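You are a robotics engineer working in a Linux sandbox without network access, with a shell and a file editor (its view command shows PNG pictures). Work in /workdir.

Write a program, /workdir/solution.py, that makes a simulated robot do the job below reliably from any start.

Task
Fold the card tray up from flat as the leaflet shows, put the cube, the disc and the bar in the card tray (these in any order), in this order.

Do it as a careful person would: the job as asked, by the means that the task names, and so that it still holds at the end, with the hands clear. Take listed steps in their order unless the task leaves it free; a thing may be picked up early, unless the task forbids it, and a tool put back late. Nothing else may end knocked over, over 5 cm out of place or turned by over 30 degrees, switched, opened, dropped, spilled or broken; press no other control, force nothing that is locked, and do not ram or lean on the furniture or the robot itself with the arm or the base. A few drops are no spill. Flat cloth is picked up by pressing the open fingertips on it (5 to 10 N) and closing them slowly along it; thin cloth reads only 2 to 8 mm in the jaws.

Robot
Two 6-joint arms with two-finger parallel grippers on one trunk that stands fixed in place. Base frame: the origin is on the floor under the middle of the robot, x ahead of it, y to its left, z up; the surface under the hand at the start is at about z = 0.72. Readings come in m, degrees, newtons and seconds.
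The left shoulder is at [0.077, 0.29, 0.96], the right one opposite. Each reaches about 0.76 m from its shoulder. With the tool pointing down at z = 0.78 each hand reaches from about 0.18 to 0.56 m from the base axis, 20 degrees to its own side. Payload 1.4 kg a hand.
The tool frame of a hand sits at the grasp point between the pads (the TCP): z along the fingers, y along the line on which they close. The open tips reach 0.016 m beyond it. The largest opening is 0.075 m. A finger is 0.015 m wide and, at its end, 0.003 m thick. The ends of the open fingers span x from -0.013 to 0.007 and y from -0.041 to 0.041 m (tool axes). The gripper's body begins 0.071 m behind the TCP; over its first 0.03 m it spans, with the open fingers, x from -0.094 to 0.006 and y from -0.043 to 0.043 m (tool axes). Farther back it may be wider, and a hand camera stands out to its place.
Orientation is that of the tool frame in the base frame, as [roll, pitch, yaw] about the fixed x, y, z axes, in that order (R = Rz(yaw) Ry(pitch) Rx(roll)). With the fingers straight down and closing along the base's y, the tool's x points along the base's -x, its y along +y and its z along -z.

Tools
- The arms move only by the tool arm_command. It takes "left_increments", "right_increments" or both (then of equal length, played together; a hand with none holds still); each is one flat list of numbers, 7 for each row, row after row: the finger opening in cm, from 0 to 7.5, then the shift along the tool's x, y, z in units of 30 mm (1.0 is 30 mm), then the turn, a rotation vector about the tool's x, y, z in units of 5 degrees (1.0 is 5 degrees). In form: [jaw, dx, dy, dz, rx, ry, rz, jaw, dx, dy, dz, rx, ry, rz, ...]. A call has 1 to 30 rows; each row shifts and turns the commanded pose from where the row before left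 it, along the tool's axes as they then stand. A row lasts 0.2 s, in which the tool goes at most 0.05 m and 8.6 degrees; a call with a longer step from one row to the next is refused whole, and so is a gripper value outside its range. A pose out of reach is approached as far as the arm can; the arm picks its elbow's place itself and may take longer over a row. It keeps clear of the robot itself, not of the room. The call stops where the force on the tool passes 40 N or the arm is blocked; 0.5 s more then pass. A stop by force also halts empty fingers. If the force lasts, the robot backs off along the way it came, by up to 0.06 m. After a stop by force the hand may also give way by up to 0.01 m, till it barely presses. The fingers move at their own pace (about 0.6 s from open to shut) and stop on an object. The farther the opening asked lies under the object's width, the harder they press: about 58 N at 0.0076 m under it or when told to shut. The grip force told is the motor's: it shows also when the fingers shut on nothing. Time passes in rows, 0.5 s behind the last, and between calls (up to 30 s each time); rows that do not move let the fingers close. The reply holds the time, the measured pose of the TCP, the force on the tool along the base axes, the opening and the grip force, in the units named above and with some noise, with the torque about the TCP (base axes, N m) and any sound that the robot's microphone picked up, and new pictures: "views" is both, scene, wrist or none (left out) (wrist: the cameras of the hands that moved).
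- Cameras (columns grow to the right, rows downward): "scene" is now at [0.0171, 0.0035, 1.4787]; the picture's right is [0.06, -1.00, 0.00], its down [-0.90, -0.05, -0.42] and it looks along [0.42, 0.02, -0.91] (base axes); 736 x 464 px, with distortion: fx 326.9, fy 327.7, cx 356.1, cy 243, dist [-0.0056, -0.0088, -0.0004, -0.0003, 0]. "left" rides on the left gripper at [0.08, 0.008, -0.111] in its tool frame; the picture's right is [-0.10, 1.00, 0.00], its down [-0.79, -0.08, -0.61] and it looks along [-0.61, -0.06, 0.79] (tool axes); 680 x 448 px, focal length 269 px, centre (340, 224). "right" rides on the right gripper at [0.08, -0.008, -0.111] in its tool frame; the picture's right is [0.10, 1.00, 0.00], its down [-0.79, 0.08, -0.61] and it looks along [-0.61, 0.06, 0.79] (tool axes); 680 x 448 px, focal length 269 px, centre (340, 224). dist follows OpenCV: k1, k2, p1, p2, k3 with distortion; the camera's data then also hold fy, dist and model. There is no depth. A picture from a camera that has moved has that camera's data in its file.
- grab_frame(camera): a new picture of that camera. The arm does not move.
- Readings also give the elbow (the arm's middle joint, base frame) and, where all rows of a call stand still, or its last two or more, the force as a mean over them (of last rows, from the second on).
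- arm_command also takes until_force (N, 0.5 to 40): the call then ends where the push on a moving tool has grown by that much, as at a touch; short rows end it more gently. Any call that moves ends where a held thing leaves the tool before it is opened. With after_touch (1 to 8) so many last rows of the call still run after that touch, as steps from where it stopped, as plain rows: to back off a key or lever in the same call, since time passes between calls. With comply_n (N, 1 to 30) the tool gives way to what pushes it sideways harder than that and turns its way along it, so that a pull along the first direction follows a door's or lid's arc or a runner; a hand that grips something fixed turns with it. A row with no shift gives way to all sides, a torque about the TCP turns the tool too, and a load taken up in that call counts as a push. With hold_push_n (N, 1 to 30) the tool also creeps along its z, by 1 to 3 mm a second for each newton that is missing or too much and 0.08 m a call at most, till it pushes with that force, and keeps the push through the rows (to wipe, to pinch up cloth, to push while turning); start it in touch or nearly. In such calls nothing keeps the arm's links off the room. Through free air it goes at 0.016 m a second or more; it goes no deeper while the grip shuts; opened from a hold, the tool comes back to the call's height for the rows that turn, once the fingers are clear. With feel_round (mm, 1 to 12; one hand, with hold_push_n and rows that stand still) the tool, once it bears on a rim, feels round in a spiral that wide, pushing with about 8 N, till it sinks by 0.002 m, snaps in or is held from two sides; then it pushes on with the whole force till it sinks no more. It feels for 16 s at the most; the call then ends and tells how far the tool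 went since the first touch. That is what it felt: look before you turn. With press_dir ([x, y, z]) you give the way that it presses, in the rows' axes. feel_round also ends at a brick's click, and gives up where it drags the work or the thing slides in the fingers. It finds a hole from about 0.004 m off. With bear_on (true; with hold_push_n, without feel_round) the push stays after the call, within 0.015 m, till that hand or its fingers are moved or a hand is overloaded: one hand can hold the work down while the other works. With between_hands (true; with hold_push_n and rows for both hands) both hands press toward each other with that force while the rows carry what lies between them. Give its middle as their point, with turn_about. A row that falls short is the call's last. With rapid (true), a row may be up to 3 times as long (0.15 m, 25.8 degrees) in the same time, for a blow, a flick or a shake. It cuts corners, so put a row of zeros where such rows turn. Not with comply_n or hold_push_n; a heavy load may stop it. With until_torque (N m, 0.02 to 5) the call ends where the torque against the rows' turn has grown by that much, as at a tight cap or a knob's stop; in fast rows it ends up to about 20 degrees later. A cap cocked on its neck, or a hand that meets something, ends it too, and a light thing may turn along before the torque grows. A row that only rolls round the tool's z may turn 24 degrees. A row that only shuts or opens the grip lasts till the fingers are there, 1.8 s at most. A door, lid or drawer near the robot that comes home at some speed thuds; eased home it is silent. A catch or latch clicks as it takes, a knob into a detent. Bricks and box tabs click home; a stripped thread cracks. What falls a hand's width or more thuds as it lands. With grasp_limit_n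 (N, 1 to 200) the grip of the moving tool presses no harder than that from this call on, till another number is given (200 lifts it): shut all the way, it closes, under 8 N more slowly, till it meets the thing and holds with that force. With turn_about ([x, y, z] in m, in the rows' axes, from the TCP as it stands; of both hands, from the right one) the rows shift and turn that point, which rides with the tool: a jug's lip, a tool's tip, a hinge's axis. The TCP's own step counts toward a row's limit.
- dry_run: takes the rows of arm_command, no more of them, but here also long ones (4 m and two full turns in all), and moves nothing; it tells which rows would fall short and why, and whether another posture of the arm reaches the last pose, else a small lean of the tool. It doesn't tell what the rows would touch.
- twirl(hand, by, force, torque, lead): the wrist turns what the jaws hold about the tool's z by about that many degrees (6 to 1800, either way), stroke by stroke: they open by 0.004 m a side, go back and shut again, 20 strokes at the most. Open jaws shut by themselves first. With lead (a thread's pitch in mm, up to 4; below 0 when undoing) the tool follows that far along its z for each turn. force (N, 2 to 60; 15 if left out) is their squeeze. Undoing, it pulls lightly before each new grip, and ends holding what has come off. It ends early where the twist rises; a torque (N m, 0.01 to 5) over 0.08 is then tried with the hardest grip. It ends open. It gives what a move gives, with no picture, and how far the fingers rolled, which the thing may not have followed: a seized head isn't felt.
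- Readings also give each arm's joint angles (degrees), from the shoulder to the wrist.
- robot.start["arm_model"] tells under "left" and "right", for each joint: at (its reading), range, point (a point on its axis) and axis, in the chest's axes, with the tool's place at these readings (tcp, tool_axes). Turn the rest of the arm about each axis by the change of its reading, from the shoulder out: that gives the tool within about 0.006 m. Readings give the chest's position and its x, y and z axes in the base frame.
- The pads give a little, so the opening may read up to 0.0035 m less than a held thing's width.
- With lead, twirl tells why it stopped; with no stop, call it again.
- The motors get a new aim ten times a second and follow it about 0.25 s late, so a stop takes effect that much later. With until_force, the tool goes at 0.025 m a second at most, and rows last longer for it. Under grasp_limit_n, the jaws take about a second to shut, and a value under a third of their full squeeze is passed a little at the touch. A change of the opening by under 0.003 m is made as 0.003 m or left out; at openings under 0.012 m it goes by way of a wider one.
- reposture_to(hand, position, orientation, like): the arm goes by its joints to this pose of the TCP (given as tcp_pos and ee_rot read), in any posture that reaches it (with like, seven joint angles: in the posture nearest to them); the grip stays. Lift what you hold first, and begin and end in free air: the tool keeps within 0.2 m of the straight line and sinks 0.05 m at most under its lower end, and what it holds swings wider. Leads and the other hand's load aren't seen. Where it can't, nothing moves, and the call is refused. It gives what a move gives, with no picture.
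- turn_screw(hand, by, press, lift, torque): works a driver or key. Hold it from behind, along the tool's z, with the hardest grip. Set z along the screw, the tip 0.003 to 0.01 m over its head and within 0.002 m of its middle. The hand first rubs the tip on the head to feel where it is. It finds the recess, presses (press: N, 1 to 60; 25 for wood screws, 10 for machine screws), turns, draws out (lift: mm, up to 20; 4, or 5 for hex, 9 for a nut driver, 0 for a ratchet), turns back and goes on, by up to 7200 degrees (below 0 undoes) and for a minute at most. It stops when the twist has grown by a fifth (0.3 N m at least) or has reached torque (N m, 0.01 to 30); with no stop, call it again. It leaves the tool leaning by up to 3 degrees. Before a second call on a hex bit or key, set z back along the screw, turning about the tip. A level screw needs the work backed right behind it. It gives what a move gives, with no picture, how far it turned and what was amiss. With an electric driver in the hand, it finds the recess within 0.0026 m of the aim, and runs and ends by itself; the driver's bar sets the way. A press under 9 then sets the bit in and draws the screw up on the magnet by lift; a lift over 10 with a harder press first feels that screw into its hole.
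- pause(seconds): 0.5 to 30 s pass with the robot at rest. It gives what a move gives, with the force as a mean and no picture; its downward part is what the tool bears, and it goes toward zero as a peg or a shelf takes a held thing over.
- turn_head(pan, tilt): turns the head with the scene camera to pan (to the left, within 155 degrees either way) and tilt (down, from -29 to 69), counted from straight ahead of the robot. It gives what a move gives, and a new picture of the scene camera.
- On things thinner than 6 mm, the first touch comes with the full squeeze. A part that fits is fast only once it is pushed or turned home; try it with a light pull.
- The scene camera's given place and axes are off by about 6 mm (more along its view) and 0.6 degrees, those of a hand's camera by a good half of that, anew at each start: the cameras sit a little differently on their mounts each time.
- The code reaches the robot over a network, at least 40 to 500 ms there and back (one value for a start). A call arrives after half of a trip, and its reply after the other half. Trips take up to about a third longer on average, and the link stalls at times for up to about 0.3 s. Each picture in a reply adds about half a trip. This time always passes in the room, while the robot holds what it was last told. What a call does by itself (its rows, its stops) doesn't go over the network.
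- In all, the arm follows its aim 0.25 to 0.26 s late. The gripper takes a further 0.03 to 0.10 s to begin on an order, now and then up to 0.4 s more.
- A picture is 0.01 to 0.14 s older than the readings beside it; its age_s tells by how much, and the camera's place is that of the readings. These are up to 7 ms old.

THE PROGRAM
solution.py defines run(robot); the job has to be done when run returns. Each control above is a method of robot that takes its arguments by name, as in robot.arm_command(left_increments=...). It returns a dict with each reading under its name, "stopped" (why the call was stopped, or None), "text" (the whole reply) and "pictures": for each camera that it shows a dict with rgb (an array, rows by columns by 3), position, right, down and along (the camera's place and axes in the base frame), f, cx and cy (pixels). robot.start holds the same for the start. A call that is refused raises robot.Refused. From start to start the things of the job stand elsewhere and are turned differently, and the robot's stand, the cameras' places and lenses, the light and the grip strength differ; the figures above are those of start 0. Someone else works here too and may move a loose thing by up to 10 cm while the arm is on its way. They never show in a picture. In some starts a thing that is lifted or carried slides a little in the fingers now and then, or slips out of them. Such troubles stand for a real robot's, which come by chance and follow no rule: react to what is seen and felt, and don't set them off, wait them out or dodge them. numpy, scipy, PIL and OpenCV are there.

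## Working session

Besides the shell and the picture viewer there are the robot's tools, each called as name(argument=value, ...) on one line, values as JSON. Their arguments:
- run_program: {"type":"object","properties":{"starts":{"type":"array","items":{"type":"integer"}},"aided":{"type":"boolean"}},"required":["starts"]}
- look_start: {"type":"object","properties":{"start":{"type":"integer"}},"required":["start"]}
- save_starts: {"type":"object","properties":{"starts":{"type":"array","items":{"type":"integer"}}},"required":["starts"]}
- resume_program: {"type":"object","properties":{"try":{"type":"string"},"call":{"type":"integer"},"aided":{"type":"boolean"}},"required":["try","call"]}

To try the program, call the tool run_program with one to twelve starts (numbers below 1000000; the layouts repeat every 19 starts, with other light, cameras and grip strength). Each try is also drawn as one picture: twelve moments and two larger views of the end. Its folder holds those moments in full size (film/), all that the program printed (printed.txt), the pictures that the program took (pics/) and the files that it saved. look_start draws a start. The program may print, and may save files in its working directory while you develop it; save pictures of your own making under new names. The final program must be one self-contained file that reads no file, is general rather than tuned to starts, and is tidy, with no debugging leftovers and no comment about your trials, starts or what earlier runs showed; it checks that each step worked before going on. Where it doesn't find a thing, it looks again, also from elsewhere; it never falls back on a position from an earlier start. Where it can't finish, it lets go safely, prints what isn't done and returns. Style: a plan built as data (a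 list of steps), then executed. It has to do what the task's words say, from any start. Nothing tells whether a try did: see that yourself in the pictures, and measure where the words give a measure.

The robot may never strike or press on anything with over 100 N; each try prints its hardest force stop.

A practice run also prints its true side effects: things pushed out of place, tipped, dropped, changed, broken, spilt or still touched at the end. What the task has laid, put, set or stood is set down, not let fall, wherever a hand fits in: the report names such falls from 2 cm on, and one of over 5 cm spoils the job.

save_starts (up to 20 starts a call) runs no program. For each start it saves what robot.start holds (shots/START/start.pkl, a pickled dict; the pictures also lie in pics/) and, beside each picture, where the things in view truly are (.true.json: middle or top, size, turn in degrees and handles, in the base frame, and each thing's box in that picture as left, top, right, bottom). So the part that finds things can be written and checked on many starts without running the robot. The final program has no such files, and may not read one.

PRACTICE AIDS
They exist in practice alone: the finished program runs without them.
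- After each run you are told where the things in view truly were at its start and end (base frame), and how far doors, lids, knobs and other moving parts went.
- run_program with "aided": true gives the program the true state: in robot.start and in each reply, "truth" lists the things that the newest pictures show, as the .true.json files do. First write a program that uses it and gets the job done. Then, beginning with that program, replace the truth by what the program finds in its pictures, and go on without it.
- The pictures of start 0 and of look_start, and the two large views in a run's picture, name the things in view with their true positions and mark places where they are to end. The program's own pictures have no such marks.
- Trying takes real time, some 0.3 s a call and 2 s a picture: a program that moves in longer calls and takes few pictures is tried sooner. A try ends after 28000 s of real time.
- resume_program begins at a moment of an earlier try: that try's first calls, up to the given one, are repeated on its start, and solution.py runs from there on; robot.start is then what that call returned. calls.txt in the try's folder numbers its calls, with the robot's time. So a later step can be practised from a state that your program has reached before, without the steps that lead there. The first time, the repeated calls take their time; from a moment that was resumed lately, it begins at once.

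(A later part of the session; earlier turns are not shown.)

run_program(starts=[1,3,4,5,12,16], aided=true)

```text
start 1: the program ran to its end; ended at 731 s after 381 calls; force stops 1, the hardest at 41 N; side effects: none; picture: runs/078_start1/film.png
truly, at the start (base frame, m): card tray middle [0.28, -0.202, 0.721], turned -126.0 degrees; cube middle [0.539, -0.014, 0.736], turned -85.0 degrees; card tray inside top [0.283, -0.204, 0.723], turned -126.0 degrees; disc middle [0.577, 0.087, 0.73], turned 7.0 degrees; bar middle [0.469, 0.1, 0.729], turned -22.0 degrees; card tray left front ear middle [0.282, -0.052, 0.721], turned to 0.0 degrees (shut 90.0, open 0.0); card tray left inner wall middle [0.388, -0.053, 0.721], turned to 0.0 degrees (shut 90.0, open 0.0); card tray back wall middle [0.352, -0.254, 0.721], turned to 0.0 degrees (shut 90.0, open 0.0); card tray left wall top middle [0.371, -0.076, 0.721], turned to 0.0 degrees (shut 90.0, open 0.0); card tray left outer wall middle [0.354, -0.101, 0.721], turned to 0.0 degrees (shut 90.0, open 0.0); card tray right back ear middle [0.279, -0.352, 0.721], turned to 0.0 degrees (shut 90.0, open 0.0); card tray right outer wall middle [0.207, -0.303, 0.721], turned to 0.0 degrees (shut 90.0, open 0.0); card tray left back ear middle [0.422, -0.154, 0.721], turned to 0.0 degrees (shut 90.0, open 0.0); card tray front wall middle [0.209, -0.15, 0.721], turned to 0.0 degrees (shut 90.0, open 0.0); card tray right wall top middle [0.189, -0.327, 0.721], turned to 0.0 degrees (shut 90.0, open 0.0); leaflet middle [0.577, -0.252, 0.853], turned -118.0 degrees
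truly, at the end (base frame, m): card tray middle [0.328, -0.181, 0.721], turned -125.0 degrees; cube middle [0.539, -0.014, 0.736], turned -85.0 degrees; card tray inside top [0.332, -0.184, 0.723], turned -125.0 degrees; disc middle [0.577, 0.087, 0.73], turned 7.0 degrees; bar middle [0.469, 0.1, 0.729], turned -22.0 degrees; card tray right inner wall middle [0.223, -0.332, 0.722], turned to -0.0 degrees (shut 90.0, open 0.0); card tray right wall top middle [0.24, -0.308, 0.722], turned to 0.0 degrees (shut 90.0, open 0.0); card tray right front ear middle [0.202, -0.242, 0.746], turned to -0.0 degrees (shut 90.0, open 0.0); card tray right back ear middle [0.327, -0.33, 0.732], turned to -0.0 degrees (shut 90.0, open 0.0); card tray right outer wall middle [0.257, -0.284, 0.722], turned to 0.1 degrees (shut 90.0, open 0.0); card tray front wall middle [0.271, -0.141, 0.747], turned to 72.5 degrees (shut 90.0, open 0.0); black hose plug middle [0.139, -0.553, 0.727], turned 45.0 degrees; black air hose middle [0.04, -0.456, 0.724]; card tray back wall middle [0.398, -0.23, 0.733], turned to 25.8 degrees (shut 90.0, open 0.0); red air hose middle [0.008, -0.489, 0.724]; red hose plug middle [0.113, -0.594, 0.727], turned 45.0 degrees
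truly, parts that move: card tray left front ear turns from 90 (shut) to 0 (open) degrees: 0 at the start, 0 to 0.2 on the way, 0 at the end; card tray left inner wall turns from 90 (shut) to 0 (open) degrees: 0 at the start, 0 to 0 on the way, -0 at the end; card tray back wall turns from 90 (shut) to 0 (open) degrees: 0 at the start, 0 to 57.5 on the way, 25.8 at the end; card tray left wall top turns from 90 (shut) to 0 (open) degrees: 0 at the start, 0 to 0 on the way, -0 at the end; card tray left outer wall turns from 90 (shut) to 0 (open) degrees: 0 at the start, 0 to 0.8 on the way, 0.7 at the end; card tray right back ear turns from 90 (shut) to 0 (open) degrees: 0 at the start, 0 to 0.1 on the way, -0 at the end; card tray right outer wall turns from 90 (shut) to 0 (open) degrees: 0 at the start, 0 to 0.4 on the way, 0.1 at the end; card tray left back ear turns from 90 (shut) to 0 (open) degrees: 0 at the start, 0 to 0.1 on the way, 0 at the end
76:stand:the right arm was held up: stopped in row 1 (right hand): th | 381:stand:there is no room to go on | 381:stand:there is no room to go on | 381:stand:there is no room to go on | 381:stand:there is no room to go on | 381:stand:there is no room to go on | 381:stand:there is no room to go on | 381:stand:there is no room to go on | 381:stand:there is no room to go on | 381:stand:there is no room to go on | 381:stand:there is no room to go on | 381:stand:there is no room to go on | 381:stand:there is no room to go on | 381:stand:there is no room to go on | UNDONE ['stand the long walls up'] clicks {} calls 381 t 730

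start 3: the program ran to its end; ended at 1588 s after 587 calls; force stops 0; side effects: none; picture: runs/078_start3/film.png
truly, at the start (base frame, m): card tray middle [0.375, -0.205, 0.721], turned -137.0 degrees; cube middle [0.636, 0.042, 0.736], turned -165.0 degrees; card tray inside top [0.378, -0.208, 0.723], turned -137.0 degrees; disc middle [0.692, -0.086, 0.73], turned 39.0 degrees; bar middle [0.54, 0.105, 0.729], turned 127.0 degrees; card tray back wall middle [0.436, -0.269, 0.721], turned to 0.0 degrees (shut 90.0, open 0.0); card tray front wall middle [0.315, -0.141, 0.721], turned to 0.0 degrees (shut 90.0, open 0.0); card tray left outer wall middle [0.466, -0.119, 0.721], turned to 0.0 degrees (shut 90.0, open 0.0); card tray right outer wall middle [0.284, -0.291, 0.721], turned to 0.0 degrees (shut 90.0, open 0.0); card tray left back ear middle [0.523, -0.184, 0.721], turned to 0.0 degrees (shut 90.0, open 0.0); card tray right back ear middle [0.346, -0.352, 0.721], turned to 0.0 degrees (shut 90.0, open 0.0); card tray left wall top middle [0.488, -0.099, 0.721], turned to 0.0 degrees (shut 90.0, open 0.0); card tray left front ear middle [0.404, -0.058, 0.721], turned to 0.0 degrees (shut 90.0, open 0.0); card tray right wall top middle [0.262, -0.311, 0.721], turned to 0.0 degrees (shut 90.0, open 0.0); card tray right front ear middle [0.227, -0.226, 0.721], turned to 0.0 degrees (shut 90.0, open 0.0); card tray left inner wall middle [0.509, -0.079, 0.721], turned to 0.0 degrees (shut 90.0, open 0.0)
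truly, at the end (base frame, m): card tray middle [0.45, -0.081, 0.721], turned 91.0 degrees; cube middle [0.447, -0.032, 0.739], turned 166.0 degrees; card tray inside top [0.446, -0.081, 0.723], turned 91.0 degrees; disc middle [0.45, -0.132, 0.733], turned 31.0 degrees; bar middle [0.449, -0.077, 0.732], turned 107.0 degrees; black air hose middle [0.147, -0.491, 0.724]; black hose plug middle [0.049, -0.393, 0.727], turned -135.0 degrees; red air hose middle [0.114, -0.524, 0.724]; black hose plug middle [0.245, -0.589, 0.727], turned 45.0 degrees; red hose plug middle [0.009, -0.419, 0.727], turned -135.0 degrees; yellow air hose middle [0.081, -0.557, 0.724]; red hose plug middle [0.219, -0.629, 0.727], turned 45.0 degrees; yellow hose plug middle [-0.024, -0.452, 0.727], turned -135.0 degrees; card tray left back ear middle [0.417, -0.177, 0.747], turned to 89.5 degrees (shut 90.0, open 0.0); card tray left wall top middle [0.452, -0.176, 0.774], turned to 89.2 degrees (shut 90.0, open 0.0); card tray left outer wall middle [0.452, -0.18, 0.748], turned to 89.5 degrees (shut 90.0, open 0.0)
truly, parts that move: card tray back wall turns from 90 (shut) to 0 (open) degrees: 0 at the start, 0 to 146.1 on the way, 89.9 at the end; card tray front wall turns from 90 (shut) to 0 (open) degrees: 0 at the start, 0 to 145.1 on the way, 89.3 at the end; card tray left outer wall turns from 90 (shut) to 0 (open) degrees: 0 at the start, -0.1 to 90.5 on the way, 89.5 at the end; card tray right outer wall turns from 90 (shut) to 0 (open) degrees: 0 at the start, -0.1 to 90.5 on the way, 89.5 at the end; card tray left back ear turns from 90 (shut) to 0 (open) degrees: 0 at the start, -22.4 to 151.7 on the way, 89.5 at the end; card tray right back ear turns from 90 (shut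) to 0 (open) degrees: 0 at the start, -22.4 to 152.2 on the way, 89.5 at the end; card tray left wall top turns from 90 (shut) to 0 (open) degrees: 0 at the start, -0.1 to 90.5 on the way, 89.2 at the end; card tray left front ear turns from 90 (shut) to 0 (open) degrees: 0 at the start, -19.8 to 152.4 on the way, 89.5 at the end
UNDONE [] clicks {('locked', 1): 2, ('locked', -1): 2} calls 587 t 1588

start 4: the program ran to its end; ended at 1366 s after 505 calls; force stops 0; side effects: none; picture: runs/078_start4/film.png
truly, at the start (base frame, m): card tray middle [0.345, -0.142, 0.721], turned -100.0 degrees; cube middle [0.575, 0.168, 0.736], turned -15.0 degrees; card tray inside top [0.349, -0.143, 0.723], turned -100.0 degrees; disc middle [0.558, 0.042, 0.73], turned 167.0 degrees; bar middle [0.501, 0.132, 0.729], turned 168.0 degrees; card tray left inner wall middle [0.377, 0.039, 0.721], turned to 0.0 degrees (shut 90.0, open 0.0); card tray front wall middle [0.258, -0.126, 0.721], turned to 0.0 degrees (shut 90.0, open 0.0); card tray left front ear middle [0.281, -0.006, 0.721], turned to 0.0 degrees (shut 90.0, open 0.0); card tray left wall top middle [0.372, 0.011, 0.721], turned to 0.0 degrees (shut 90.0, open 0.0); card tray right front ear middle [0.238, -0.247, 0.721], turned to 0.0 degrees (shut 90.0, open 0.0); card tray right outer wall middle [0.323, -0.265, 0.721], turned to 0.0 degrees (shut 90.0, open 0.0); card tray left outer wall middle [0.367, -0.019, 0.721], turned to 0.0 degrees (shut 90.0, open 0.0); card tray back wall middle [0.432, -0.157, 0.721], turned to 0.0 degrees (shut 90.0, open 0.0); card tray right wall top middle [0.318, -0.294, 0.721], turned to 0.0 degrees (shut 90.0, open 0.0); card tray right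 back ear middle [0.409, -0.277, 0.721], turned to 0.0 degrees (shut 90.0, open 0.0); card tray right inner wall middle [0.313, -0.323, 0.721], turned to 0.0 degrees (shut 90.0, open 0.0)
truly, at the end (base frame, m): card tray middle [0.365, -0.149, 0.721], turned 81.0 degrees; cube middle [0.356, -0.221, 0.739], turned -4.0 degrees; card tray inside top [0.361, -0.148, 0.723], turned 81.0 degrees; disc middle [0.364, -0.096, 0.733], turned -157.0 degrees; bar middle [0.365, -0.148, 0.732], turned 96.0 degrees; card tray left wall top middle [0.35, -0.243, 0.774], turned to 92.4 degrees (shut 90.0, open 0.0); card tray left back ear middle [0.316, -0.237, 0.747], turned to 89.5 degrees (shut 90.0, open 0.0); card tray left outer wall middle [0.35, -0.246, 0.748], turned to 89.5 degrees (shut 90.0, open 0.0); card tray left inner wall middle [0.351, -0.239, 0.748], turned to 88.0 degrees (shut 90.0, open 0.0); black air hose middle [0.076, -0.491, 0.724]; card tray left front ear middle [0.385, -0.248, 0.747], turned to 89.5 degrees (shut 90.0, open 0.0); black hose plug middle [0.174, -0.589, 0.727], turned 45.0 degrees; red air hose middle [0.043, -0.524, 0.724]; card tray back wall middle [0.304, -0.139, 0.748], turned to 89.7 degrees (shut 90.0, open 0.0); black hose plug middle [-0.022, -0.393, 0.727], turned -135.0 degrees; red hose plug middle [0.148, -0.629, 0.727], turned 45.0 degrees
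truly, parts that move: card tray left inner wall turns from 90 (shut) to 0 (open) degrees: 0 at the start, -0.1 to 109.8 on the way, 88 at the end; card tray front wall turns from 90 (shut) to 0 (open) degrees: 0 at the start, 0 to 143.6 on the way, 89.3 at the end; card tray left front ear turns from 90 (shut) to 0 (open) degrees: 0 at the start, -15 to 151.2 on the way, 89.5 at the end; card tray left wall top turns from 90 (shut) to 0 (open) degrees: 0 at the start, -0.1 to 93.9 on the way, 92.4 at the end; card tray right front ear turns from 90 (shut) to 0 (open) degrees: 0 at the start, -15 to 151.7 on the way, 89.5 at the end; card tray right outer wall turns from 90 (shut) to 0 (open) degrees: 0 at the start, -0.2 to 90.5 on the way, 89.5 at the end; card tray left outer wall turns from 90 (shut) to 0 (open) degrees: 0 at the start, -0.1 to 90.5 on the way, 89.5 at the end; card tray back wall turns from 90 (shut) to 0 (open) degrees: 0 at the start, 0 to 145.5 on the way, 89.7 at the end
UNDONE [] clicks {('locked', 1): 2, ('locked', -1): 2} calls 505 t 1366

start 5: the program ran to its end; ended at 1458 s after 488 calls; force stops 0; side effects: none; picture: runs/078_start5/film.png
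truly, at the start (base frame, m): card tray middle [0.341, -0.108, 0.721], turned -114.0 degrees; cube middle [0.679, -0.058, 0.736], turned -138.0 degrees; card tray inside top [0.345, -0.11, 0.723], turned -114.0 degrees; disc middle [0.563, 0.054, 0.73], turned 159.0 degrees; bar middle [0.652, 0.169, 0.729], turned 110.0 degrees; card tray left front ear middle [0.313, 0.039, 0.721], turned to 0.0 degrees (shut 90.0, open 0.0); card tray left inner wall middle [0.417, 0.059, 0.721], turned to 0.0 degrees (shut 90.0, open 0.0); card tray left wall top middle [0.405, 0.033, 0.721], turned to 0.0 degrees (shut 90.0, open 0.0); card tray left outer wall middle [0.393, 0.005, 0.721], turned to 0.0 degrees (shut 90.0, open 0.0); card tray right outer wall middle [0.289, -0.222, 0.721], turned to 0.0 degrees (shut 90.0, open 0.0); card tray front wall middle [0.261, -0.072, 0.721], turned to 0.0 degrees (shut 90.0, open 0.0); card tray right front ear middle [0.212, -0.184, 0.721], turned to 0.0 degrees (shut 90.0, open 0.0); card tray right wall top middle [0.277, -0.249, 0.721], turned to 0.0 degrees (shut 90.0, open 0.0); card tray back wall middle [0.421, -0.145, 0.721], turned to 0.0 degrees (shut 90.0, open 0.0); card tray right back ear middle [0.37, -0.255, 0.721], turned to 0.0 degrees (shut 90.0, open 0.0); card tray right inner wall middle [0.265, -0.276, 0.721], turned to 0.0 degrees (shut 90.0, open 0.0)
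truly, at the end (base frame, m): card tray middle [0.354, -0.041, 0.721], turned -91.0 degrees; cube middle [0.369, 0.026, 0.739], turned -136.0 degrees; card tray inside top [0.358, -0.041, 0.723], turned -91.0 degrees; disc middle [0.352, -0.086, 0.733], turned 121.0 degrees; bar middle [0.356, -0.038, 0.732], turned 104.0 degrees; black hose plug middle [0.174, -0.518, 0.727], turned 45.0 degrees; black air hose middle [0.076, -0.421, 0.724]; card tray left wall top middle [0.355, 0.054, 0.775], turned to 88.8 degrees (shut 90.0, open 0.0); red hose plug middle [0.148, -0.558, 0.727], turned 45.0 degrees; red air hose middle [0.043, -0.453, 0.724]; card tray left outer wall middle [0.355, 0.058, 0.748], turned to 89.5 degrees (shut 90.0, open 0.0); card tray left inner wall middle [0.355, 0.051, 0.748], turned to 91.5 degrees (shut 90.0, open 0.0); yellow hose plug middle [0.115, -0.592, 0.727], turned 45.0 degrees; card tray right wall top middle [0.352, -0.136, 0.774], turned to 92.5 degrees (shut 90.0, open 0.0); yellow air hose middle [0.01, -0.486, 0.724]; leaflet middle [0.527, -0.32, 0.853], turned -138.0 degrees
truly, parts that move: card tray left front ear turns from 90 (shut) to 0 (open) degrees: 0 at the start, -19.2 to 151.7 on the way, 89.5 at the end; card tray left inner wall turns from 90 (shut) to 0 (open) degrees: 0 at the start, -0.1 to 108.9 on the way, 91.5 at the end; card tray left wall top turns from 90 (shut) to 0 (open) degrees: 0 at the start, -0.1 to 90.1 on the way, 88.8 at the end; card tray left outer wall turns from 90 (shut) to 0 (open) degrees: 0 at the start, -0.1 to 90.5 on the way, 89.5 at the end; card tray right outer wall turns from 90 (shut) to 0 (open) degrees: 0 at the start, -0.1 to 90.5 on the way, 89.5 at the end; card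 tray front wall turns from 90 (shut) to 0 (open) degrees: 0 at the start, 0 to 144.9 on the way, 90.6 at the end; card tray right front ear turns from 90 (shut) to 0 (open) degrees: 0 at the start, -19.2 to 151.5 on the way, 89.5 at the end; card tray right wall top turns from 90 (shut) to 0 (open) degrees: 0 at the start, 0 to 93.9 on the way, 92.5 at the end
UNDONE [] clicks {('locked', 1): 2, ('locked', -1): 2} calls 488 t 1458

start 12: the program ran to its end; ended at 1742 s after 574 calls; force stops 0; side effects: none; picture: runs/078_start12/film.png
truly, at the start (base frame, m): card tray middle [0.323, -0.147, 0.721], turned -164.0 degrees; cube middle [0.542, 0.105, 0.736], turned 125.0 degrees; card tray inside top [0.324, -0.151, 0.723], turned -164.0 degrees; disc middle [0.644, -0.122, 0.73], turned 100.0 degrees; bar middle [0.735, -0.018, 0.729], turned -149.0 degrees; card tray back wall middle [0.347, -0.232, 0.721], turned to 0.0 degrees (shut 90.0, open 0.0); card tray left back ear middle [0.464, -0.197, 0.721], turned to 0.0 degrees (shut 90.0, open 0.0); card tray left outer wall middle [0.443, -0.113, 0.721], turned to 0.0 degrees (shut 90.0, open 0.0); card tray right back ear middle [0.229, -0.263, 0.721], turned to 0.0 degrees (shut 90.0, open 0.0); card tray front wall middle [0.299, -0.062, 0.721], turned to 0.0 degrees (shut 90.0, open 0.0); card tray right outer wall middle [0.203, -0.181, 0.721], turned to 0.0 degrees (shut 90.0, open 0.0); card tray left front ear middle [0.417, -0.03, 0.721], turned to 0.0 degrees (shut 90.0, open 0.0); card tray left wall top middle [0.472, -0.105, 0.721], turned to 0.0 degrees (shut 90.0, open 0.0); card tray left inner wall middle [0.5, -0.097, 0.721], turned to 0.0 degrees (shut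 90.0, open 0.0); card tray right front ear middle [0.182, -0.096, 0.721], turned to 0.0 degrees (shut 90.0, open 0.0); leaflet middle [0.585, -0.424, 0.853], turned -137.0 degrees
truly, at the end (base frame, m): card tray middle [0.386, -0.117, 0.721], turned 101.0 degrees; cube middle [0.398, -0.168, 0.739], turned 116.0 degrees; card tray inside top [0.382, -0.118, 0.723], turned 101.0 degrees; disc middle [0.369, -0.063, 0.733], turned 170.0 degrees; bar middle [0.386, -0.122, 0.732], turned -108.0 degrees; card tray left back ear middle [0.371, -0.217, 0.747], turned to 89.5 degrees (shut 90.0, open 0.0); card tray left wall top middle [0.405, -0.211, 0.774], turned to 92.5 degrees (shut 90.0, open 0.0); black air hose middle [0.076, -0.491, 0.724]; card tray left outer wall middle [0.405, -0.214, 0.748], turned to 89.5 degrees (shut 90.0, open 0.0); card tray left inner wall middle [0.404, -0.207, 0.748], turned to 86.7 degrees (shut 90.0, open 0.0); black hose plug middle [0.174, -0.589, 0.727], turned 45.0 degrees; card tray back wall middle [0.326, -0.129, 0.748], turned to 90.2 degrees (shut 90.0, open 0.0); red air hose middle [0.043, -0.524, 0.724]; card tray left front ear middle [0.439, -0.204, 0.747], turned to 89.5 degrees (shut 90.0, open 0.0); red hose plug middle [0.148, -0.629, 0.727], turned 45.0 degrees; yellow air hose middle [0.01, -0.557, 0.724]
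truly, parts that move: card tray back wall turns from 90 (shut) to 0 (open) degrees: 0 at the start, 0 to 145.5 on the way, 90.2 at the end; card tray left back ear turns from 90 (shut) to 0 (open) degrees: 0 at the start, -20.9 to 151.9 on the way, 89.5 at the end; card tray left outer wall turns from 90 (shut) to 0 (open) degrees: 0 at the start, -0.1 to 90.5 on the way, 89.5 at the end; card tray right back ear turns from 90 (shut) to 0 (open) degrees: 0 at the start, -20.9 to 151.4 on the way, 89.5 at the end; card tray front wall turns from 90 (shut) to 0 (open) degrees: 0 at the start, 0 to 145.3 on the way, 89.1 at the end; card tray right outer wall turns from 90 (shut) to 0 (open) degrees: 0 at the start, -0.2 to 90.5 on the way, 89.5 at the end; card tray left front ear turns from 90 (shut) to 0 (open) degrees: 0 at the start, -20.4 to 151.7 on the way, 89.5 at the end; card tray left wall top turns from 90 (shut) to 0 (open) degrees: 0 at the start, -0.1 to 93.9 on the way, 92.5 at the end
498:put:the left hand does not hold what it should | 509:put:the left hand does not hold what it should | 562:put:the left arm was held up: stopped in row 5 (left hand): the  | UNDONE [] clicks {('locked', 1): 2, ('locked', -1): 2} calls 574 t 1741

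start 16: the program ran to its end; ended at 1555 s after 577 calls; force stops 2, the hardest at 40 N; side effects: none; picture: runs/078_start16/film.png
truly, at the start (base frame, m): card tray middle [0.448, -0.158, 0.721], turned -158.0 degrees; cube middle [0.55, 0.2, 0.736], turned 175.0 degrees; card tray inside top [0.45, -0.161, 0.723], turned -158.0 degrees; disc middle [0.486, 0.078, 0.73], turned 108.0 degrees; bar middle [0.707, 0.012, 0.729], turned -2.0 degrees; card tray right front ear middle [0.303, -0.122, 0.721], turned to 0.0 degrees (shut 90.0, open 0.0); card tray right wall top middle [0.304, -0.215, 0.721], turned to 0.0 degrees (shut 90.0, open 0.0); card tray right inner wall middle [0.277, -0.225, 0.721], turned to 0.0 degrees (shut 90.0, open 0.0); card tray right outer wall middle [0.332, -0.204, 0.721], turned to 0.0 degrees (shut 90.0, open 0.0); card tray front wall middle [0.416, -0.076, 0.721], turned to 0.0 degrees (shut 90.0, open 0.0); card tray left front ear middle [0.53, -0.032, 0.721], turned to 0.0 degrees (shut 90.0, open 0.0); card tray right back ear middle [0.367, -0.283, 0.721], turned to 0.0 degrees (shut 90.0, open 0.0); card tray back wall middle [0.481, -0.24, 0.721], turned to 0.0 degrees (shut 90.0, open 0.0); card tray left outer wall middle [0.565, -0.112, 0.721], turned to 0.0 degrees (shut 90.0, open 0.0); card tray left wall top middle [0.593, -0.101, 0.721], turned to 0.0 degrees (shut 90.0, open 0.0); card tray left inner wall middle [0.62, -0.09, 0.721], turned to 0.0 degrees (shut 90.0, open 0.0)
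truly, at the end (base frame, m): card tray middle [0.373, -0.203, 0.721], turned 103.0 degrees; cube middle [0.389, -0.256, 0.739], turned 150.0 degrees; card tray inside top [0.37, -0.204, 0.723], turned 103.0 degrees; disc middle [0.364, -0.154, 0.733], turned 139.0 degrees; bar middle [0.376, -0.204, 0.732], turned 88.0 degrees; card tray left wall top middle [0.395, -0.296, 0.774], turned to 92.9 degrees (shut 90.0, open 0.0); black hose plug middle [0.174, -0.518, 0.727], turned 45.0 degrees; card tray back wall middle [0.313, -0.217, 0.748], turned to 89.1 degrees (shut 90.0, open 0.0); black air hose middle [0.076, -0.421, 0.724]; card tray left outer wall middle [0.396, -0.299, 0.748], turned to 89.5 degrees (shut 90.0, open 0.0); card tray left inner wall middle [0.394, -0.292, 0.748], turned to 86.3 degrees (shut 90.0, open 0.0); red hose plug middle [0.148, -0.558, 0.727], turned 45.0 degrees; red air hose middle [0.043, -0.453, 0.724]; yellow hose plug middle [0.115, -0.592, 0.727], turned 45.0 degrees; yellow air hose middle [0.01, -0.486, 0.724]; card tray right wall top middle [0.352, -0.11, 0.774], turned to 90.7 degrees (shut 90.0, open 0.0)
truly, parts that move: card tray right front ear turns from 90 (shut) to 0 (open) degrees: 0 at the start, -16.9 to 152.2 on the way, 89.5 at the end; card tray right wall top turns from 90 (shut) to 0 (open) degrees: 0 at the start, -0.1 to 92.3 on the way, 90.7 at the end; card tray right inner wall turns from 90 (shut) to 0 (open) degrees: 0 at the start, 0 to 109.6 on the way, 88.5 at the end; card tray right outer wall turns from 90 (shut) to 0 (open) degrees: 0 at the start, -0.1 to 90.5 on the way, 89.5 at the end; card tray front wall turns from 90 (shut) to 0 (open) degrees: 0 at the start, 0 to 144 on the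 way, 89.2 at the end; card tray left front ear turns from 90 (shut) to 0 (open) degrees: 0 at the start, -16.9 to 152 on the way, 89.5 at the end; card tray right back ear turns from 90 (shut) to 0 (open) degrees: 0 at the start, -19.7 to 151.4 on the way, 89.5 at the end; card tray back wall turns from 90 (shut) to 0 (open) degrees: 0 at the start, 0 to 145.1 on the way, 89.1 at the end
117:stand:the right arm was held up: stopped in row 1 (right hand): th | 230:stand:the right arm was held up: stopped in row 1 (right hand): th | UNDONE [] clicks {('locked', 1): 2, ('locked', -1): 2} calls 577 t 1555
```

```bash
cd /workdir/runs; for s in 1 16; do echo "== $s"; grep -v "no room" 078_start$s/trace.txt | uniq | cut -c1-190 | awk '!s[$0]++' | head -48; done
```

```text
== 1
6 t10 find q1.00 (0.286,-0.214,-126) err [  5.6 -11.7] -0 bar [  4.4 -14.4]-0 disc [  4.2 -15.1]7 cube [  0.  -14.6]5
42 t72 learn q1.00 (0.267,-0.206,-127) err [-12.5  -3.7] -1 bar [-11.   -9.1]-2 disc [-13.  -11.2]1 cube [-17.   -8.6]9
   [67] stopped in row 1 (right hand): the force on the tool passed its limit at 41 N (the readings are from after the stop); the commanded pose is now the me
76 t133 stand r10@44 q1.00 (0.270,-0.208,-127) err [-13.1  -4.4] -1 w+ 9/9 
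stand the long walls up: the right arm was held up: stopped in row 1 (right hand): the force on the tool passed its limit at 41 N (the readings are from after the stop); the commanded pose i
120 t222 stand r11@78 q1.00 (0.276,-0.212,-127) err [-13.3  -4.3] -1 w+ 21/21 
155 t303 stand r11@122 q1.00 (0.281,-0.217,-127) err [-12.9  -3.8] -1 w+ 29/31 
188 t382 stand r10@157 q1.00 (0.278,-0.216,-127) err [-13.3  -4.5] -2 w- 6/7 
213 t414 stand r9@190 q1.00 (0.291,-0.214,-126) err [-13.2  -3.1] -0 w+ 34/31 
242 t491 stand r10@215 q1.00 (0.289,-0.215,-127) err [-12.2  -4.8] -1 w- 16/18 w+ 30/31 
271 t569 stand r11@244 q1.00 (0.286,-0.214,-127) err [-12.5  -4.7] -1 w- 31/33 
300 t604 stand r9@273 q1.00 (0.297,-0.213,-127) err [-12.6  -3.4] -1 w+ 31/26 
330 t641 stand r9@302 q1.00 (0.306,-0.179,-126) err [-11.5  -4.7] -1 
357 t675 stand r8@332 q1.00 (0.321,-0.188,-126) err [-12.8  -3.7] -1 
381 t730 stand r10@359 q1.00 (0.317,-0.184,-126) err [-11.2  -3.5] -1 w- 73/72 w+ 26/26 
381 t730 stand  (0.317,-0.184,-126) err [-11.2  -3.5] -1 
UNDONE ['stand the long walls up'] clicks {}
== 16
6 t11 find q0.99 (0.447,-0.156,-159) err [-1.1  1.6] -1 bar [-10.3  -1.8]-2 disc [-4.9 -2.7]-7 cube [-13.1  -8.9]9
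42 t71 learn q0.99 (0.452,-0.159,-158) err [ 3.7 -0.7] -0 bar [-0.8 -2.7]-0 disc [ 0.5 -2.7]3 cube [-5.6 -6.8]2
70 t145 stand r10@44 q1.00 (0.455,-0.164,-159) err [ 4.8 -2.6] -1 w+ 8/7 
96 t215 stand r11@72 q1.00 (0.456,-0.170,-158) err [ 4.5 -1.7] 0 w+ 17/16 
   [108] stopped in row 1 (right hand): the force on the tool passed its limit at 40 N (the readings are from after the stop); the commanded pose is now the me
117 t249 stand r11@98 q1.00 (0.455,-0.169,-158) err [ 4.1 -1.5] 0 
stand the long walls up: the right arm was held up: stopped in row 1 (right hand): the force on the tool passed its limit at 40 N (the readings are from after the stop); the commanded pose i
148 t327 stand r11@119 q1.00 (0.457,-0.174,-157) err [ 4.5 -1.3] -0 w+ 21/27 
184 t388 stand r10@150 q1.00 (0.471,-0.171,-157) err [ 3.2 -0.3] 0 w+ 73/72 
211 t461 stand r10@186 q0.99 (0.469,-0.166,-157) err [3. 1.] 0 w- 11/7 e-+ 3/1 
   [221] stopped in row 1 (right hand): the force on the tool passed its limit at 40 N (the readings are from after the stop); the commanded pose is now the me
230 t498 stand r11@213 q0.99 (0.469,-0.169,-157) err [ 3.3 -1.2] 0 w- 7/7 e-+ 0/1 
260 t578 stand r11@232 q0.99 (0.467,-0.162,-157) err [3.  1.8] 0 w- 21/18 
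290 t657 stand r11@262 q0.99 (0.465,-0.158,-157) err [3.  1.7] 0 w- 34/32 
307 t705 stand r10@292 q0.99 (0.463,-0.151,-156) err [3.  0.8] 0 w- 72/72 
319 t761 crease r11@309 q0.90 (0.465,-0.158,-155) err [ 5.1 -1.4] -0 w+ 86/87 e-+ -1/-8 e+- -3/0 e++ -6/-8 
334 t824 crease r11@321 q0.96 (0.464,-0.156,-156) err [ 3.5 -0.3] 0 w- 84/86 w+ 79/78 e-- -5/-6 e-+ -7/-8 e+- -6/-6 
344 t844 crease r7@336 q0.98 (0.466,-0.156,-156) err [ 5.2 -1.8] 0 w+ 86/87 
356 t874 swing r11@346 q0.99 (0.370,-0.102,-90) err [ 3.1 -0.8] -0 
376 t953 swing l2@358 r13@361 q0.81 (0.371,-0.103,-90) err [ 3.7 -0.6] -0 e++ 90/90 
395 t1029 swing l2@378 r13@381 q0.86 (0.371,-0.103,-90) err [ 3.1 -1.4] -0 w- 87/86 e+- 90/91 
416 t1108 swing r2@397 l13@404 q0.92 (0.373,-0.103,-90) err [ 4.5 -1.2] -0 w- 91/86 e-- -7/-6 e-+ 90/90 
431 t1149 swing r16@418 q0.98 (0.370,-0.203,99) err [2.7 0.1] -1 w- 87/86 
451 t1224 swing l2@433 r13@436 q1.00 (0.372,-0.205,100) err [ 2.5 -1.6] -0 e-- 90/90 
463 t1257 roll r12@453 q0.99 (0.373,-0.205,100) err [ 2.8 -0.7] -0 o+ 30/29 
   [474] heard: click, click
488 t1330 roll r2@465 l37@468 q1.00 (0.375,-0.204,100) err [ 4.5 -1.7] -0 w- 90/88 w+ 90/88 e-- 90/86 o+ 90/89 t+ 90/91 i+ 90/88 
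501 t1360 roll r12@490 q0.99 (0.374,-0.202,100) err [ 3.3 -0.5] 0 o- 29/28 
   [513] heard: click, click
524 t1429 roll l2@503 r37@507 q1.00 (0.375,-0.204,100) err [ 3.3 -1.5] 0 e-- 90/90 o- 90/90 t- 90/93 i- 90/86 
537 t1460 put l10@526 l4@532 q1.00 (0.376,-0.205,100) err [ 3.7 -1.8] 0 disc [ 0.5 -2.7]3 cube [-5.6 -6.8]2 bar [ 0.3 -0.5]-4
551 t1488 put r9@539 r4@546 q1.00 (0.376,-0.205,100) err [ 3.8 -1.8] 0 disc [ 0.5 -4.1]-6 cube [-4.6 -5.8]5 bar* [ 3.7 -0.7]-1
563 t1518 put r11@553 r4@558 q1.00 (0.381,-0.202,101) err [ 3.6 -2.2] -0 cube [-4.6 -5.8]5 bar* [6.5 0.9]-0 disc* [3.  5.1]-6
577 t1555 put l16@565 l4@572 q1.00 (0.377,-0.205,103) err [ 3.9 -1.6] 0 bar* [5.7 0.8]0 disc* [0.3 4.4]-6 cube* [-0.5 -3.1]5
UNDONE [] clicks {('locked', 1): 2, ('locked', -1): 2}
```

View /workdir/runs/078_start4/film.png

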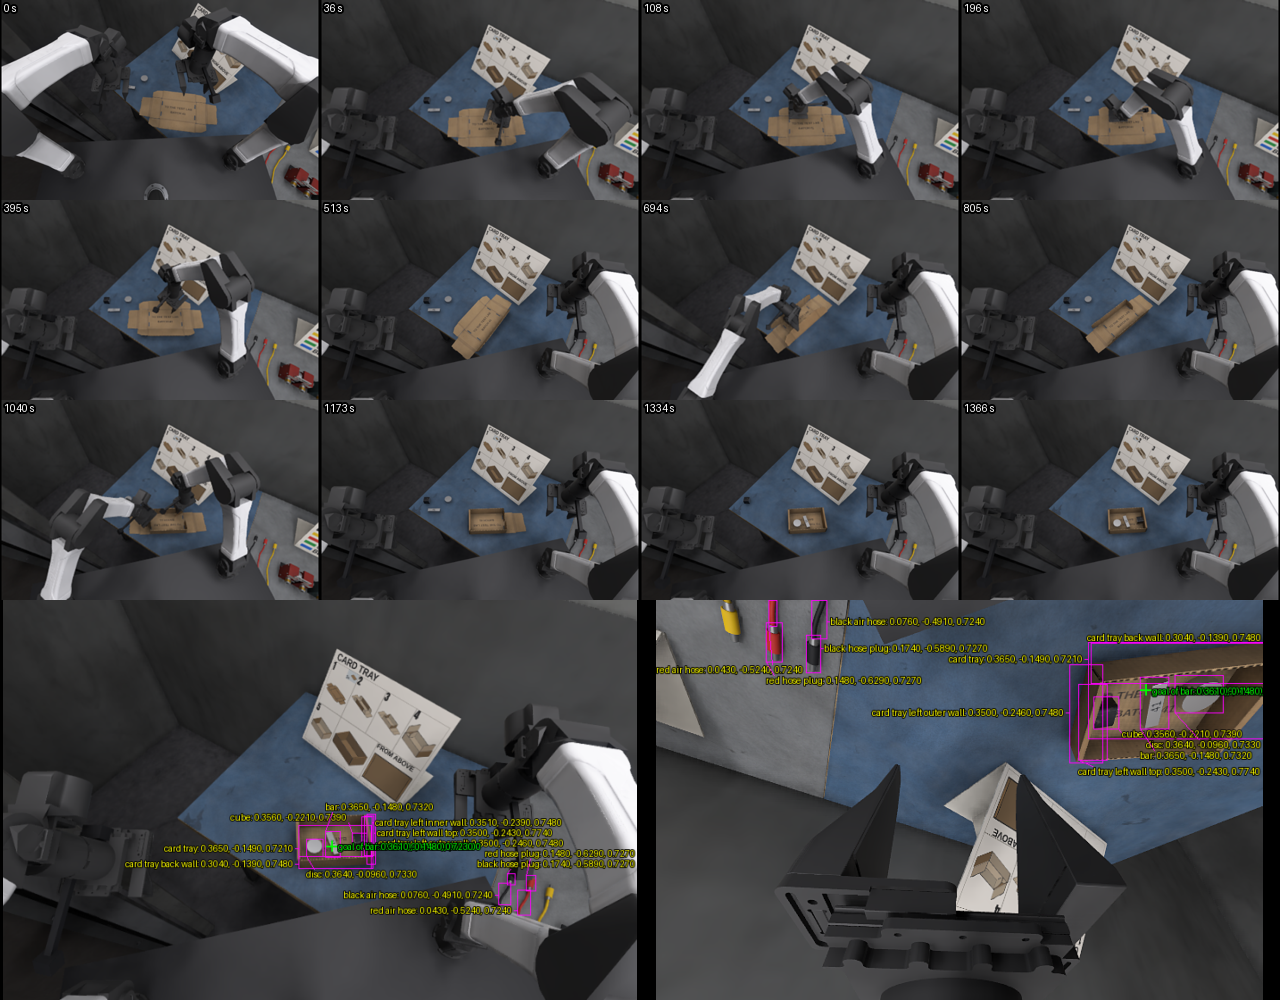

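```bash
cd /workdir/runs; for s in 3 4 5 12; do echo "== $s"; grep -E "put|learn" 078_start$s/trace.txt | cut -c1-170; done; cd ../dev; python lg.py 078:16 98 108; python lg.py 078:1 60 68
```

```text
== 3
42 t68 learn q1.00 (0.374,-0.206,-137) err [-0.5 -0.6] -0 bar [ 0.3 -2.5]1 disc [-5.  -3.1]7 cube [-9.  -4.4]-2
532 t1476 put l10@520 l4@527 q1.00 (0.454,-0.080,90) err [-1.  -1.4] 0 disc [-3.8 -2.5]-7 cube [-8.8 -4.9]16 bar* [0.1 1.1]-2
545 t1507 put r8@534 r4@540 q1.00 (0.454,-0.080,90) err [-0.9 -1.4] 0 cube [-9.  -4.4]-2 bar* [0.2 1.1]-2 disc [-3.3 -0.6]-0
559 t1533 put r8@547 r4@554 q1.00 (0.449,-0.082,91) err [-0.7 -1.2] -0 cube [-9.  -4.4]-2 bar* [-1.7  0.3]-1 disc* [-0.8 -5.2]-0
573 t1562 put l9@561 l4@568 q1.00 (0.449,-0.082,91) err [-0.7 -1.2] -0 bar* [-1.7  0.3]-1 disc* [-0.9 -5.2]-0 cube [-3.4 -4.2]-14
587 t1588 put r5@575 r4@582 q1.00 (0.449,-0.082,91) err [-0.7 -1.2] -0 bar* [-1.7  0.3]-1 disc* [-0.8 -5.2]-0 cube* [-1.4  4.1]-0
== 4
42 t71 learn q0.92 (0.351,-0.146,-101) err [ 5.7 -3.8] -1 bar [ 5.3 -6.9]-3 disc [ 3.9 -5.8]1 cube [-0.  -7.3]2
476 t1303 put l12@464 l4@471 q0.99 (0.370,-0.152,81) err [ 5.  -3.2] -0 disc [ 4.6 -6.5]-2 cube [-1.2 -8.1]2 bar* [8.1 0.7]-2
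490 t1334 put r10@478 r4@485 q0.99 (0.370,-0.152,81) err [ 4.9 -3.2] -0 cube [-1.2 -8.1]2 bar* [8.  0.7]-2 disc* [ 1.9 -3.1]-2
505 t1366 put l16@494 l4@500 q0.99 (0.370,-0.152,81) err [ 4.9 -3.2] -0 bar* [8.  0.7]-2 disc* [ 1.9 -3.1]-2 cube* [ 3.5 -9.7]-1
== 5
42 t78 learn q0.99 (0.342,-0.109,-115) err [ 1.2 -1.3] -1 bar [-1.7 -3.4]-1 disc [-1.3 -2. ]-6 cube [-8.8 -2.5]-3
463 t1393 put l14@450 l4@458 q1.00 (0.352,-0.044,-90) err [ 0.3 -1.1] -0 disc [-2.2 -2.5]-2 cube [-8.7 -2.3]-3 bar* [5.4 1.6]-0
475 t1423 put l11@465 l4@470 q1.00 (0.352,-0.044,-90) err [ 0.3 -1.2] -0 cube [-8.8 -2.3]3 bar* [5.4 1.6]-0 disc* [-0.8 -4.7]-2
488 t1458 put r13@477 r4@483 q1.00 (0.354,-0.042,-91) err [ 0.1 -1.1] -0 bar* [5.3 1.5]-0 disc* [-0.7 -4.6]-2 cube* [ 1.2 -1.6]-0
== 12
42 t85 learn q0.97 (0.314,-0.149,-164) err [-8.8 -2.1] -0 bar [-14.4  -2.6]-1 disc [-13.2  -3.7]5 cube [-13.7  -3.7]1
498 t1549 put l11@489 q1.00 (0.372,-0.123,99) err [-8.  -3.3] -1 disc [-17.1  -4.1]2 cube [-15.2  -3.5]-1 bar [-15.4  -4.3]-1
put the bar in the tray: the left hand does not hold what it should
509 t1578 put l11@500 q1.00 (0.372,-0.123,99) err [-7.8 -3.3] -1 disc [-15.2  -3.7]-1 cube [-13.8  -3.7]-4 bar [-14.9  -5.2]3
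put the bar in the tray: the left hand does not hold what it should
520 t1610 put l11@511 l4@515 q1.00 (0.372,-0.123,99) err [-7.9 -3.3] -1 disc [-17.1  -4.1]2 cube [-15.2  -3.5]-1 bar [-10.5  -3.5]1
534 t1643 put r9@522 r4@529 q1.00 (0.373,-0.122,100) err [-7.9 -2.5] -0 disc [-13.2  -3.7]5 cube [-11.6  -3.5]-1 bar* [-6.9 -2.8]1
548 t1680 put r11@536 r4@543 q1.00 (0.378,-0.120,101) err [-8.  -3.3] -0 cube [-14.3  -2.8]1 bar* [-5.  -0.6]1 disc* [-8.   1.4]6
562 t1710 put l12@550 q1.00 (0.378,-0.120,101) err [-8.  -3.3] -0 bar* [-5.  -0.6]1 disc* [-8.1  1.4]6 cube [-13.7  -3.4]-6
put the cube in the tray: the left arm was held up: stopped in row 5 (left hand): the held thing left the tool; the commanded pose is now the measured one
574 t1741 put l12@564 l4@569 q1.00 (0.378,-0.120,101) err [-8.  -3.3] -0 bar* [-5.  -0.6]1 disc* [-8.1  1.4]6 cube* [-11.2   0.4]1
99 r 6 tip [ 0.7 86.1 28.2] h180 t5 r3 F [-0.6  0.1  1.9] jaw 69/69.6 g0  
100 r 8 tip [ 0.6 85.7 -0.5] h180 t5 r3 F [ 5.3 -2.5  9. ] jaw 69/69.6 g0  
101 r 2 tip [ 1.4 86.1 -1.9] h-180 t5 r3 F [ 3.9 -2.3 15.8] jaw 69/69.3 g0  
102 r 2 tip [ 1.6 86.5 -2.5] h-180 t4 r3 F [ 2.8 -3.5 19.7] jaw 69/69.3 g0  
103 r 1 tip [ 1.8 86.5 -3. ] h-180 t4 r3 F [ 3.2 -2.5 23.2] jaw 69/69.3 g0  
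104 r 1 tip [ 1.2 84.6 -2.9] h-180 t4 r2 F [ 0.7 -0.3 21.1] jaw 69/69.3 g0  
105 r 1 tip [ 2.3 84.8 -3.8] h-180 t4 r2 F [-0.3  0.1 25. ] jaw 69/69.3 g0  
106 r 1 tip [ 1.3 84.3 -3.8] h-180 t4 r2 F [ 1.3 -0.1 26.2] jaw 66/67.2 g6  
107 r 1 tip [ 2.3 84.2 -4. ] h-180 t4 r3 F [-1.7  0.5 25.3] jaw 63/64.2 g6  
108 r 1 tip [ 0.3 84.4 -0.7] h-180 t4 r3 F [0.1 0.6 5.4] jaw 60/59.4 g3  stopped in row 1 (right hand): the force on the tool passed its limit at 40 N (the readings are from after the stop); the commanded pose is now the measured one
60 r 1 tip [ 1.9 84.6  9.6] h-179 t4 r-16 F [-2.6 -1.2 18.2] jaw 59/59.7 g9  
61 r P tip [ 1.9 84.8  9.8] h-179 t4 r-16 F [-2.  -1.8 18.6] jaw 0/59.3 g8  
62 r 2 tip [ 2.  84.2 11.7] h-179 t4 r-20 F [-1.5 -2.4 21.4] jaw 59/59.2 g6  
63 r 1 tip [ 2.9 83.9 11. ] h-179 t4 r-20 F [-1.1 -4.6 32.3] jaw 59/59.2 g6  
64 r 1 tip [ 1.8 84.5 12.3] h-179 t4 r-20 F [-0.3 -2.9 14.1] jaw 59/59.2 g6  
65 r 1 tip [ 4.3 83.4  8.9] h-179 t3 r-20 F [-1.5 -5.1 34. ] jaw 59/59.2 g6  
66 r 1 tip [ 2.1 84.4 12.4] h-179 t4 r-20 F [-2.3 -4.2 12.1] jaw 59/58.5 g0  
67 r 1 tip [ 2.1 84.4 12.5] h-178 t4 r-20 F [-1.5 -3.4 15.2] jaw 59/58.0 g0  stopped in row 1 (right hand): the force on the tool passed its limit at 41 N (the readings are from after the stop); the commanded pose is now the measured one
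68 r 5 tip [ 1.6 89.4 15.1] h-178 t4 r-22 F [-3.6 -1.2 18.1] jaw 72/71.4 g0  
```

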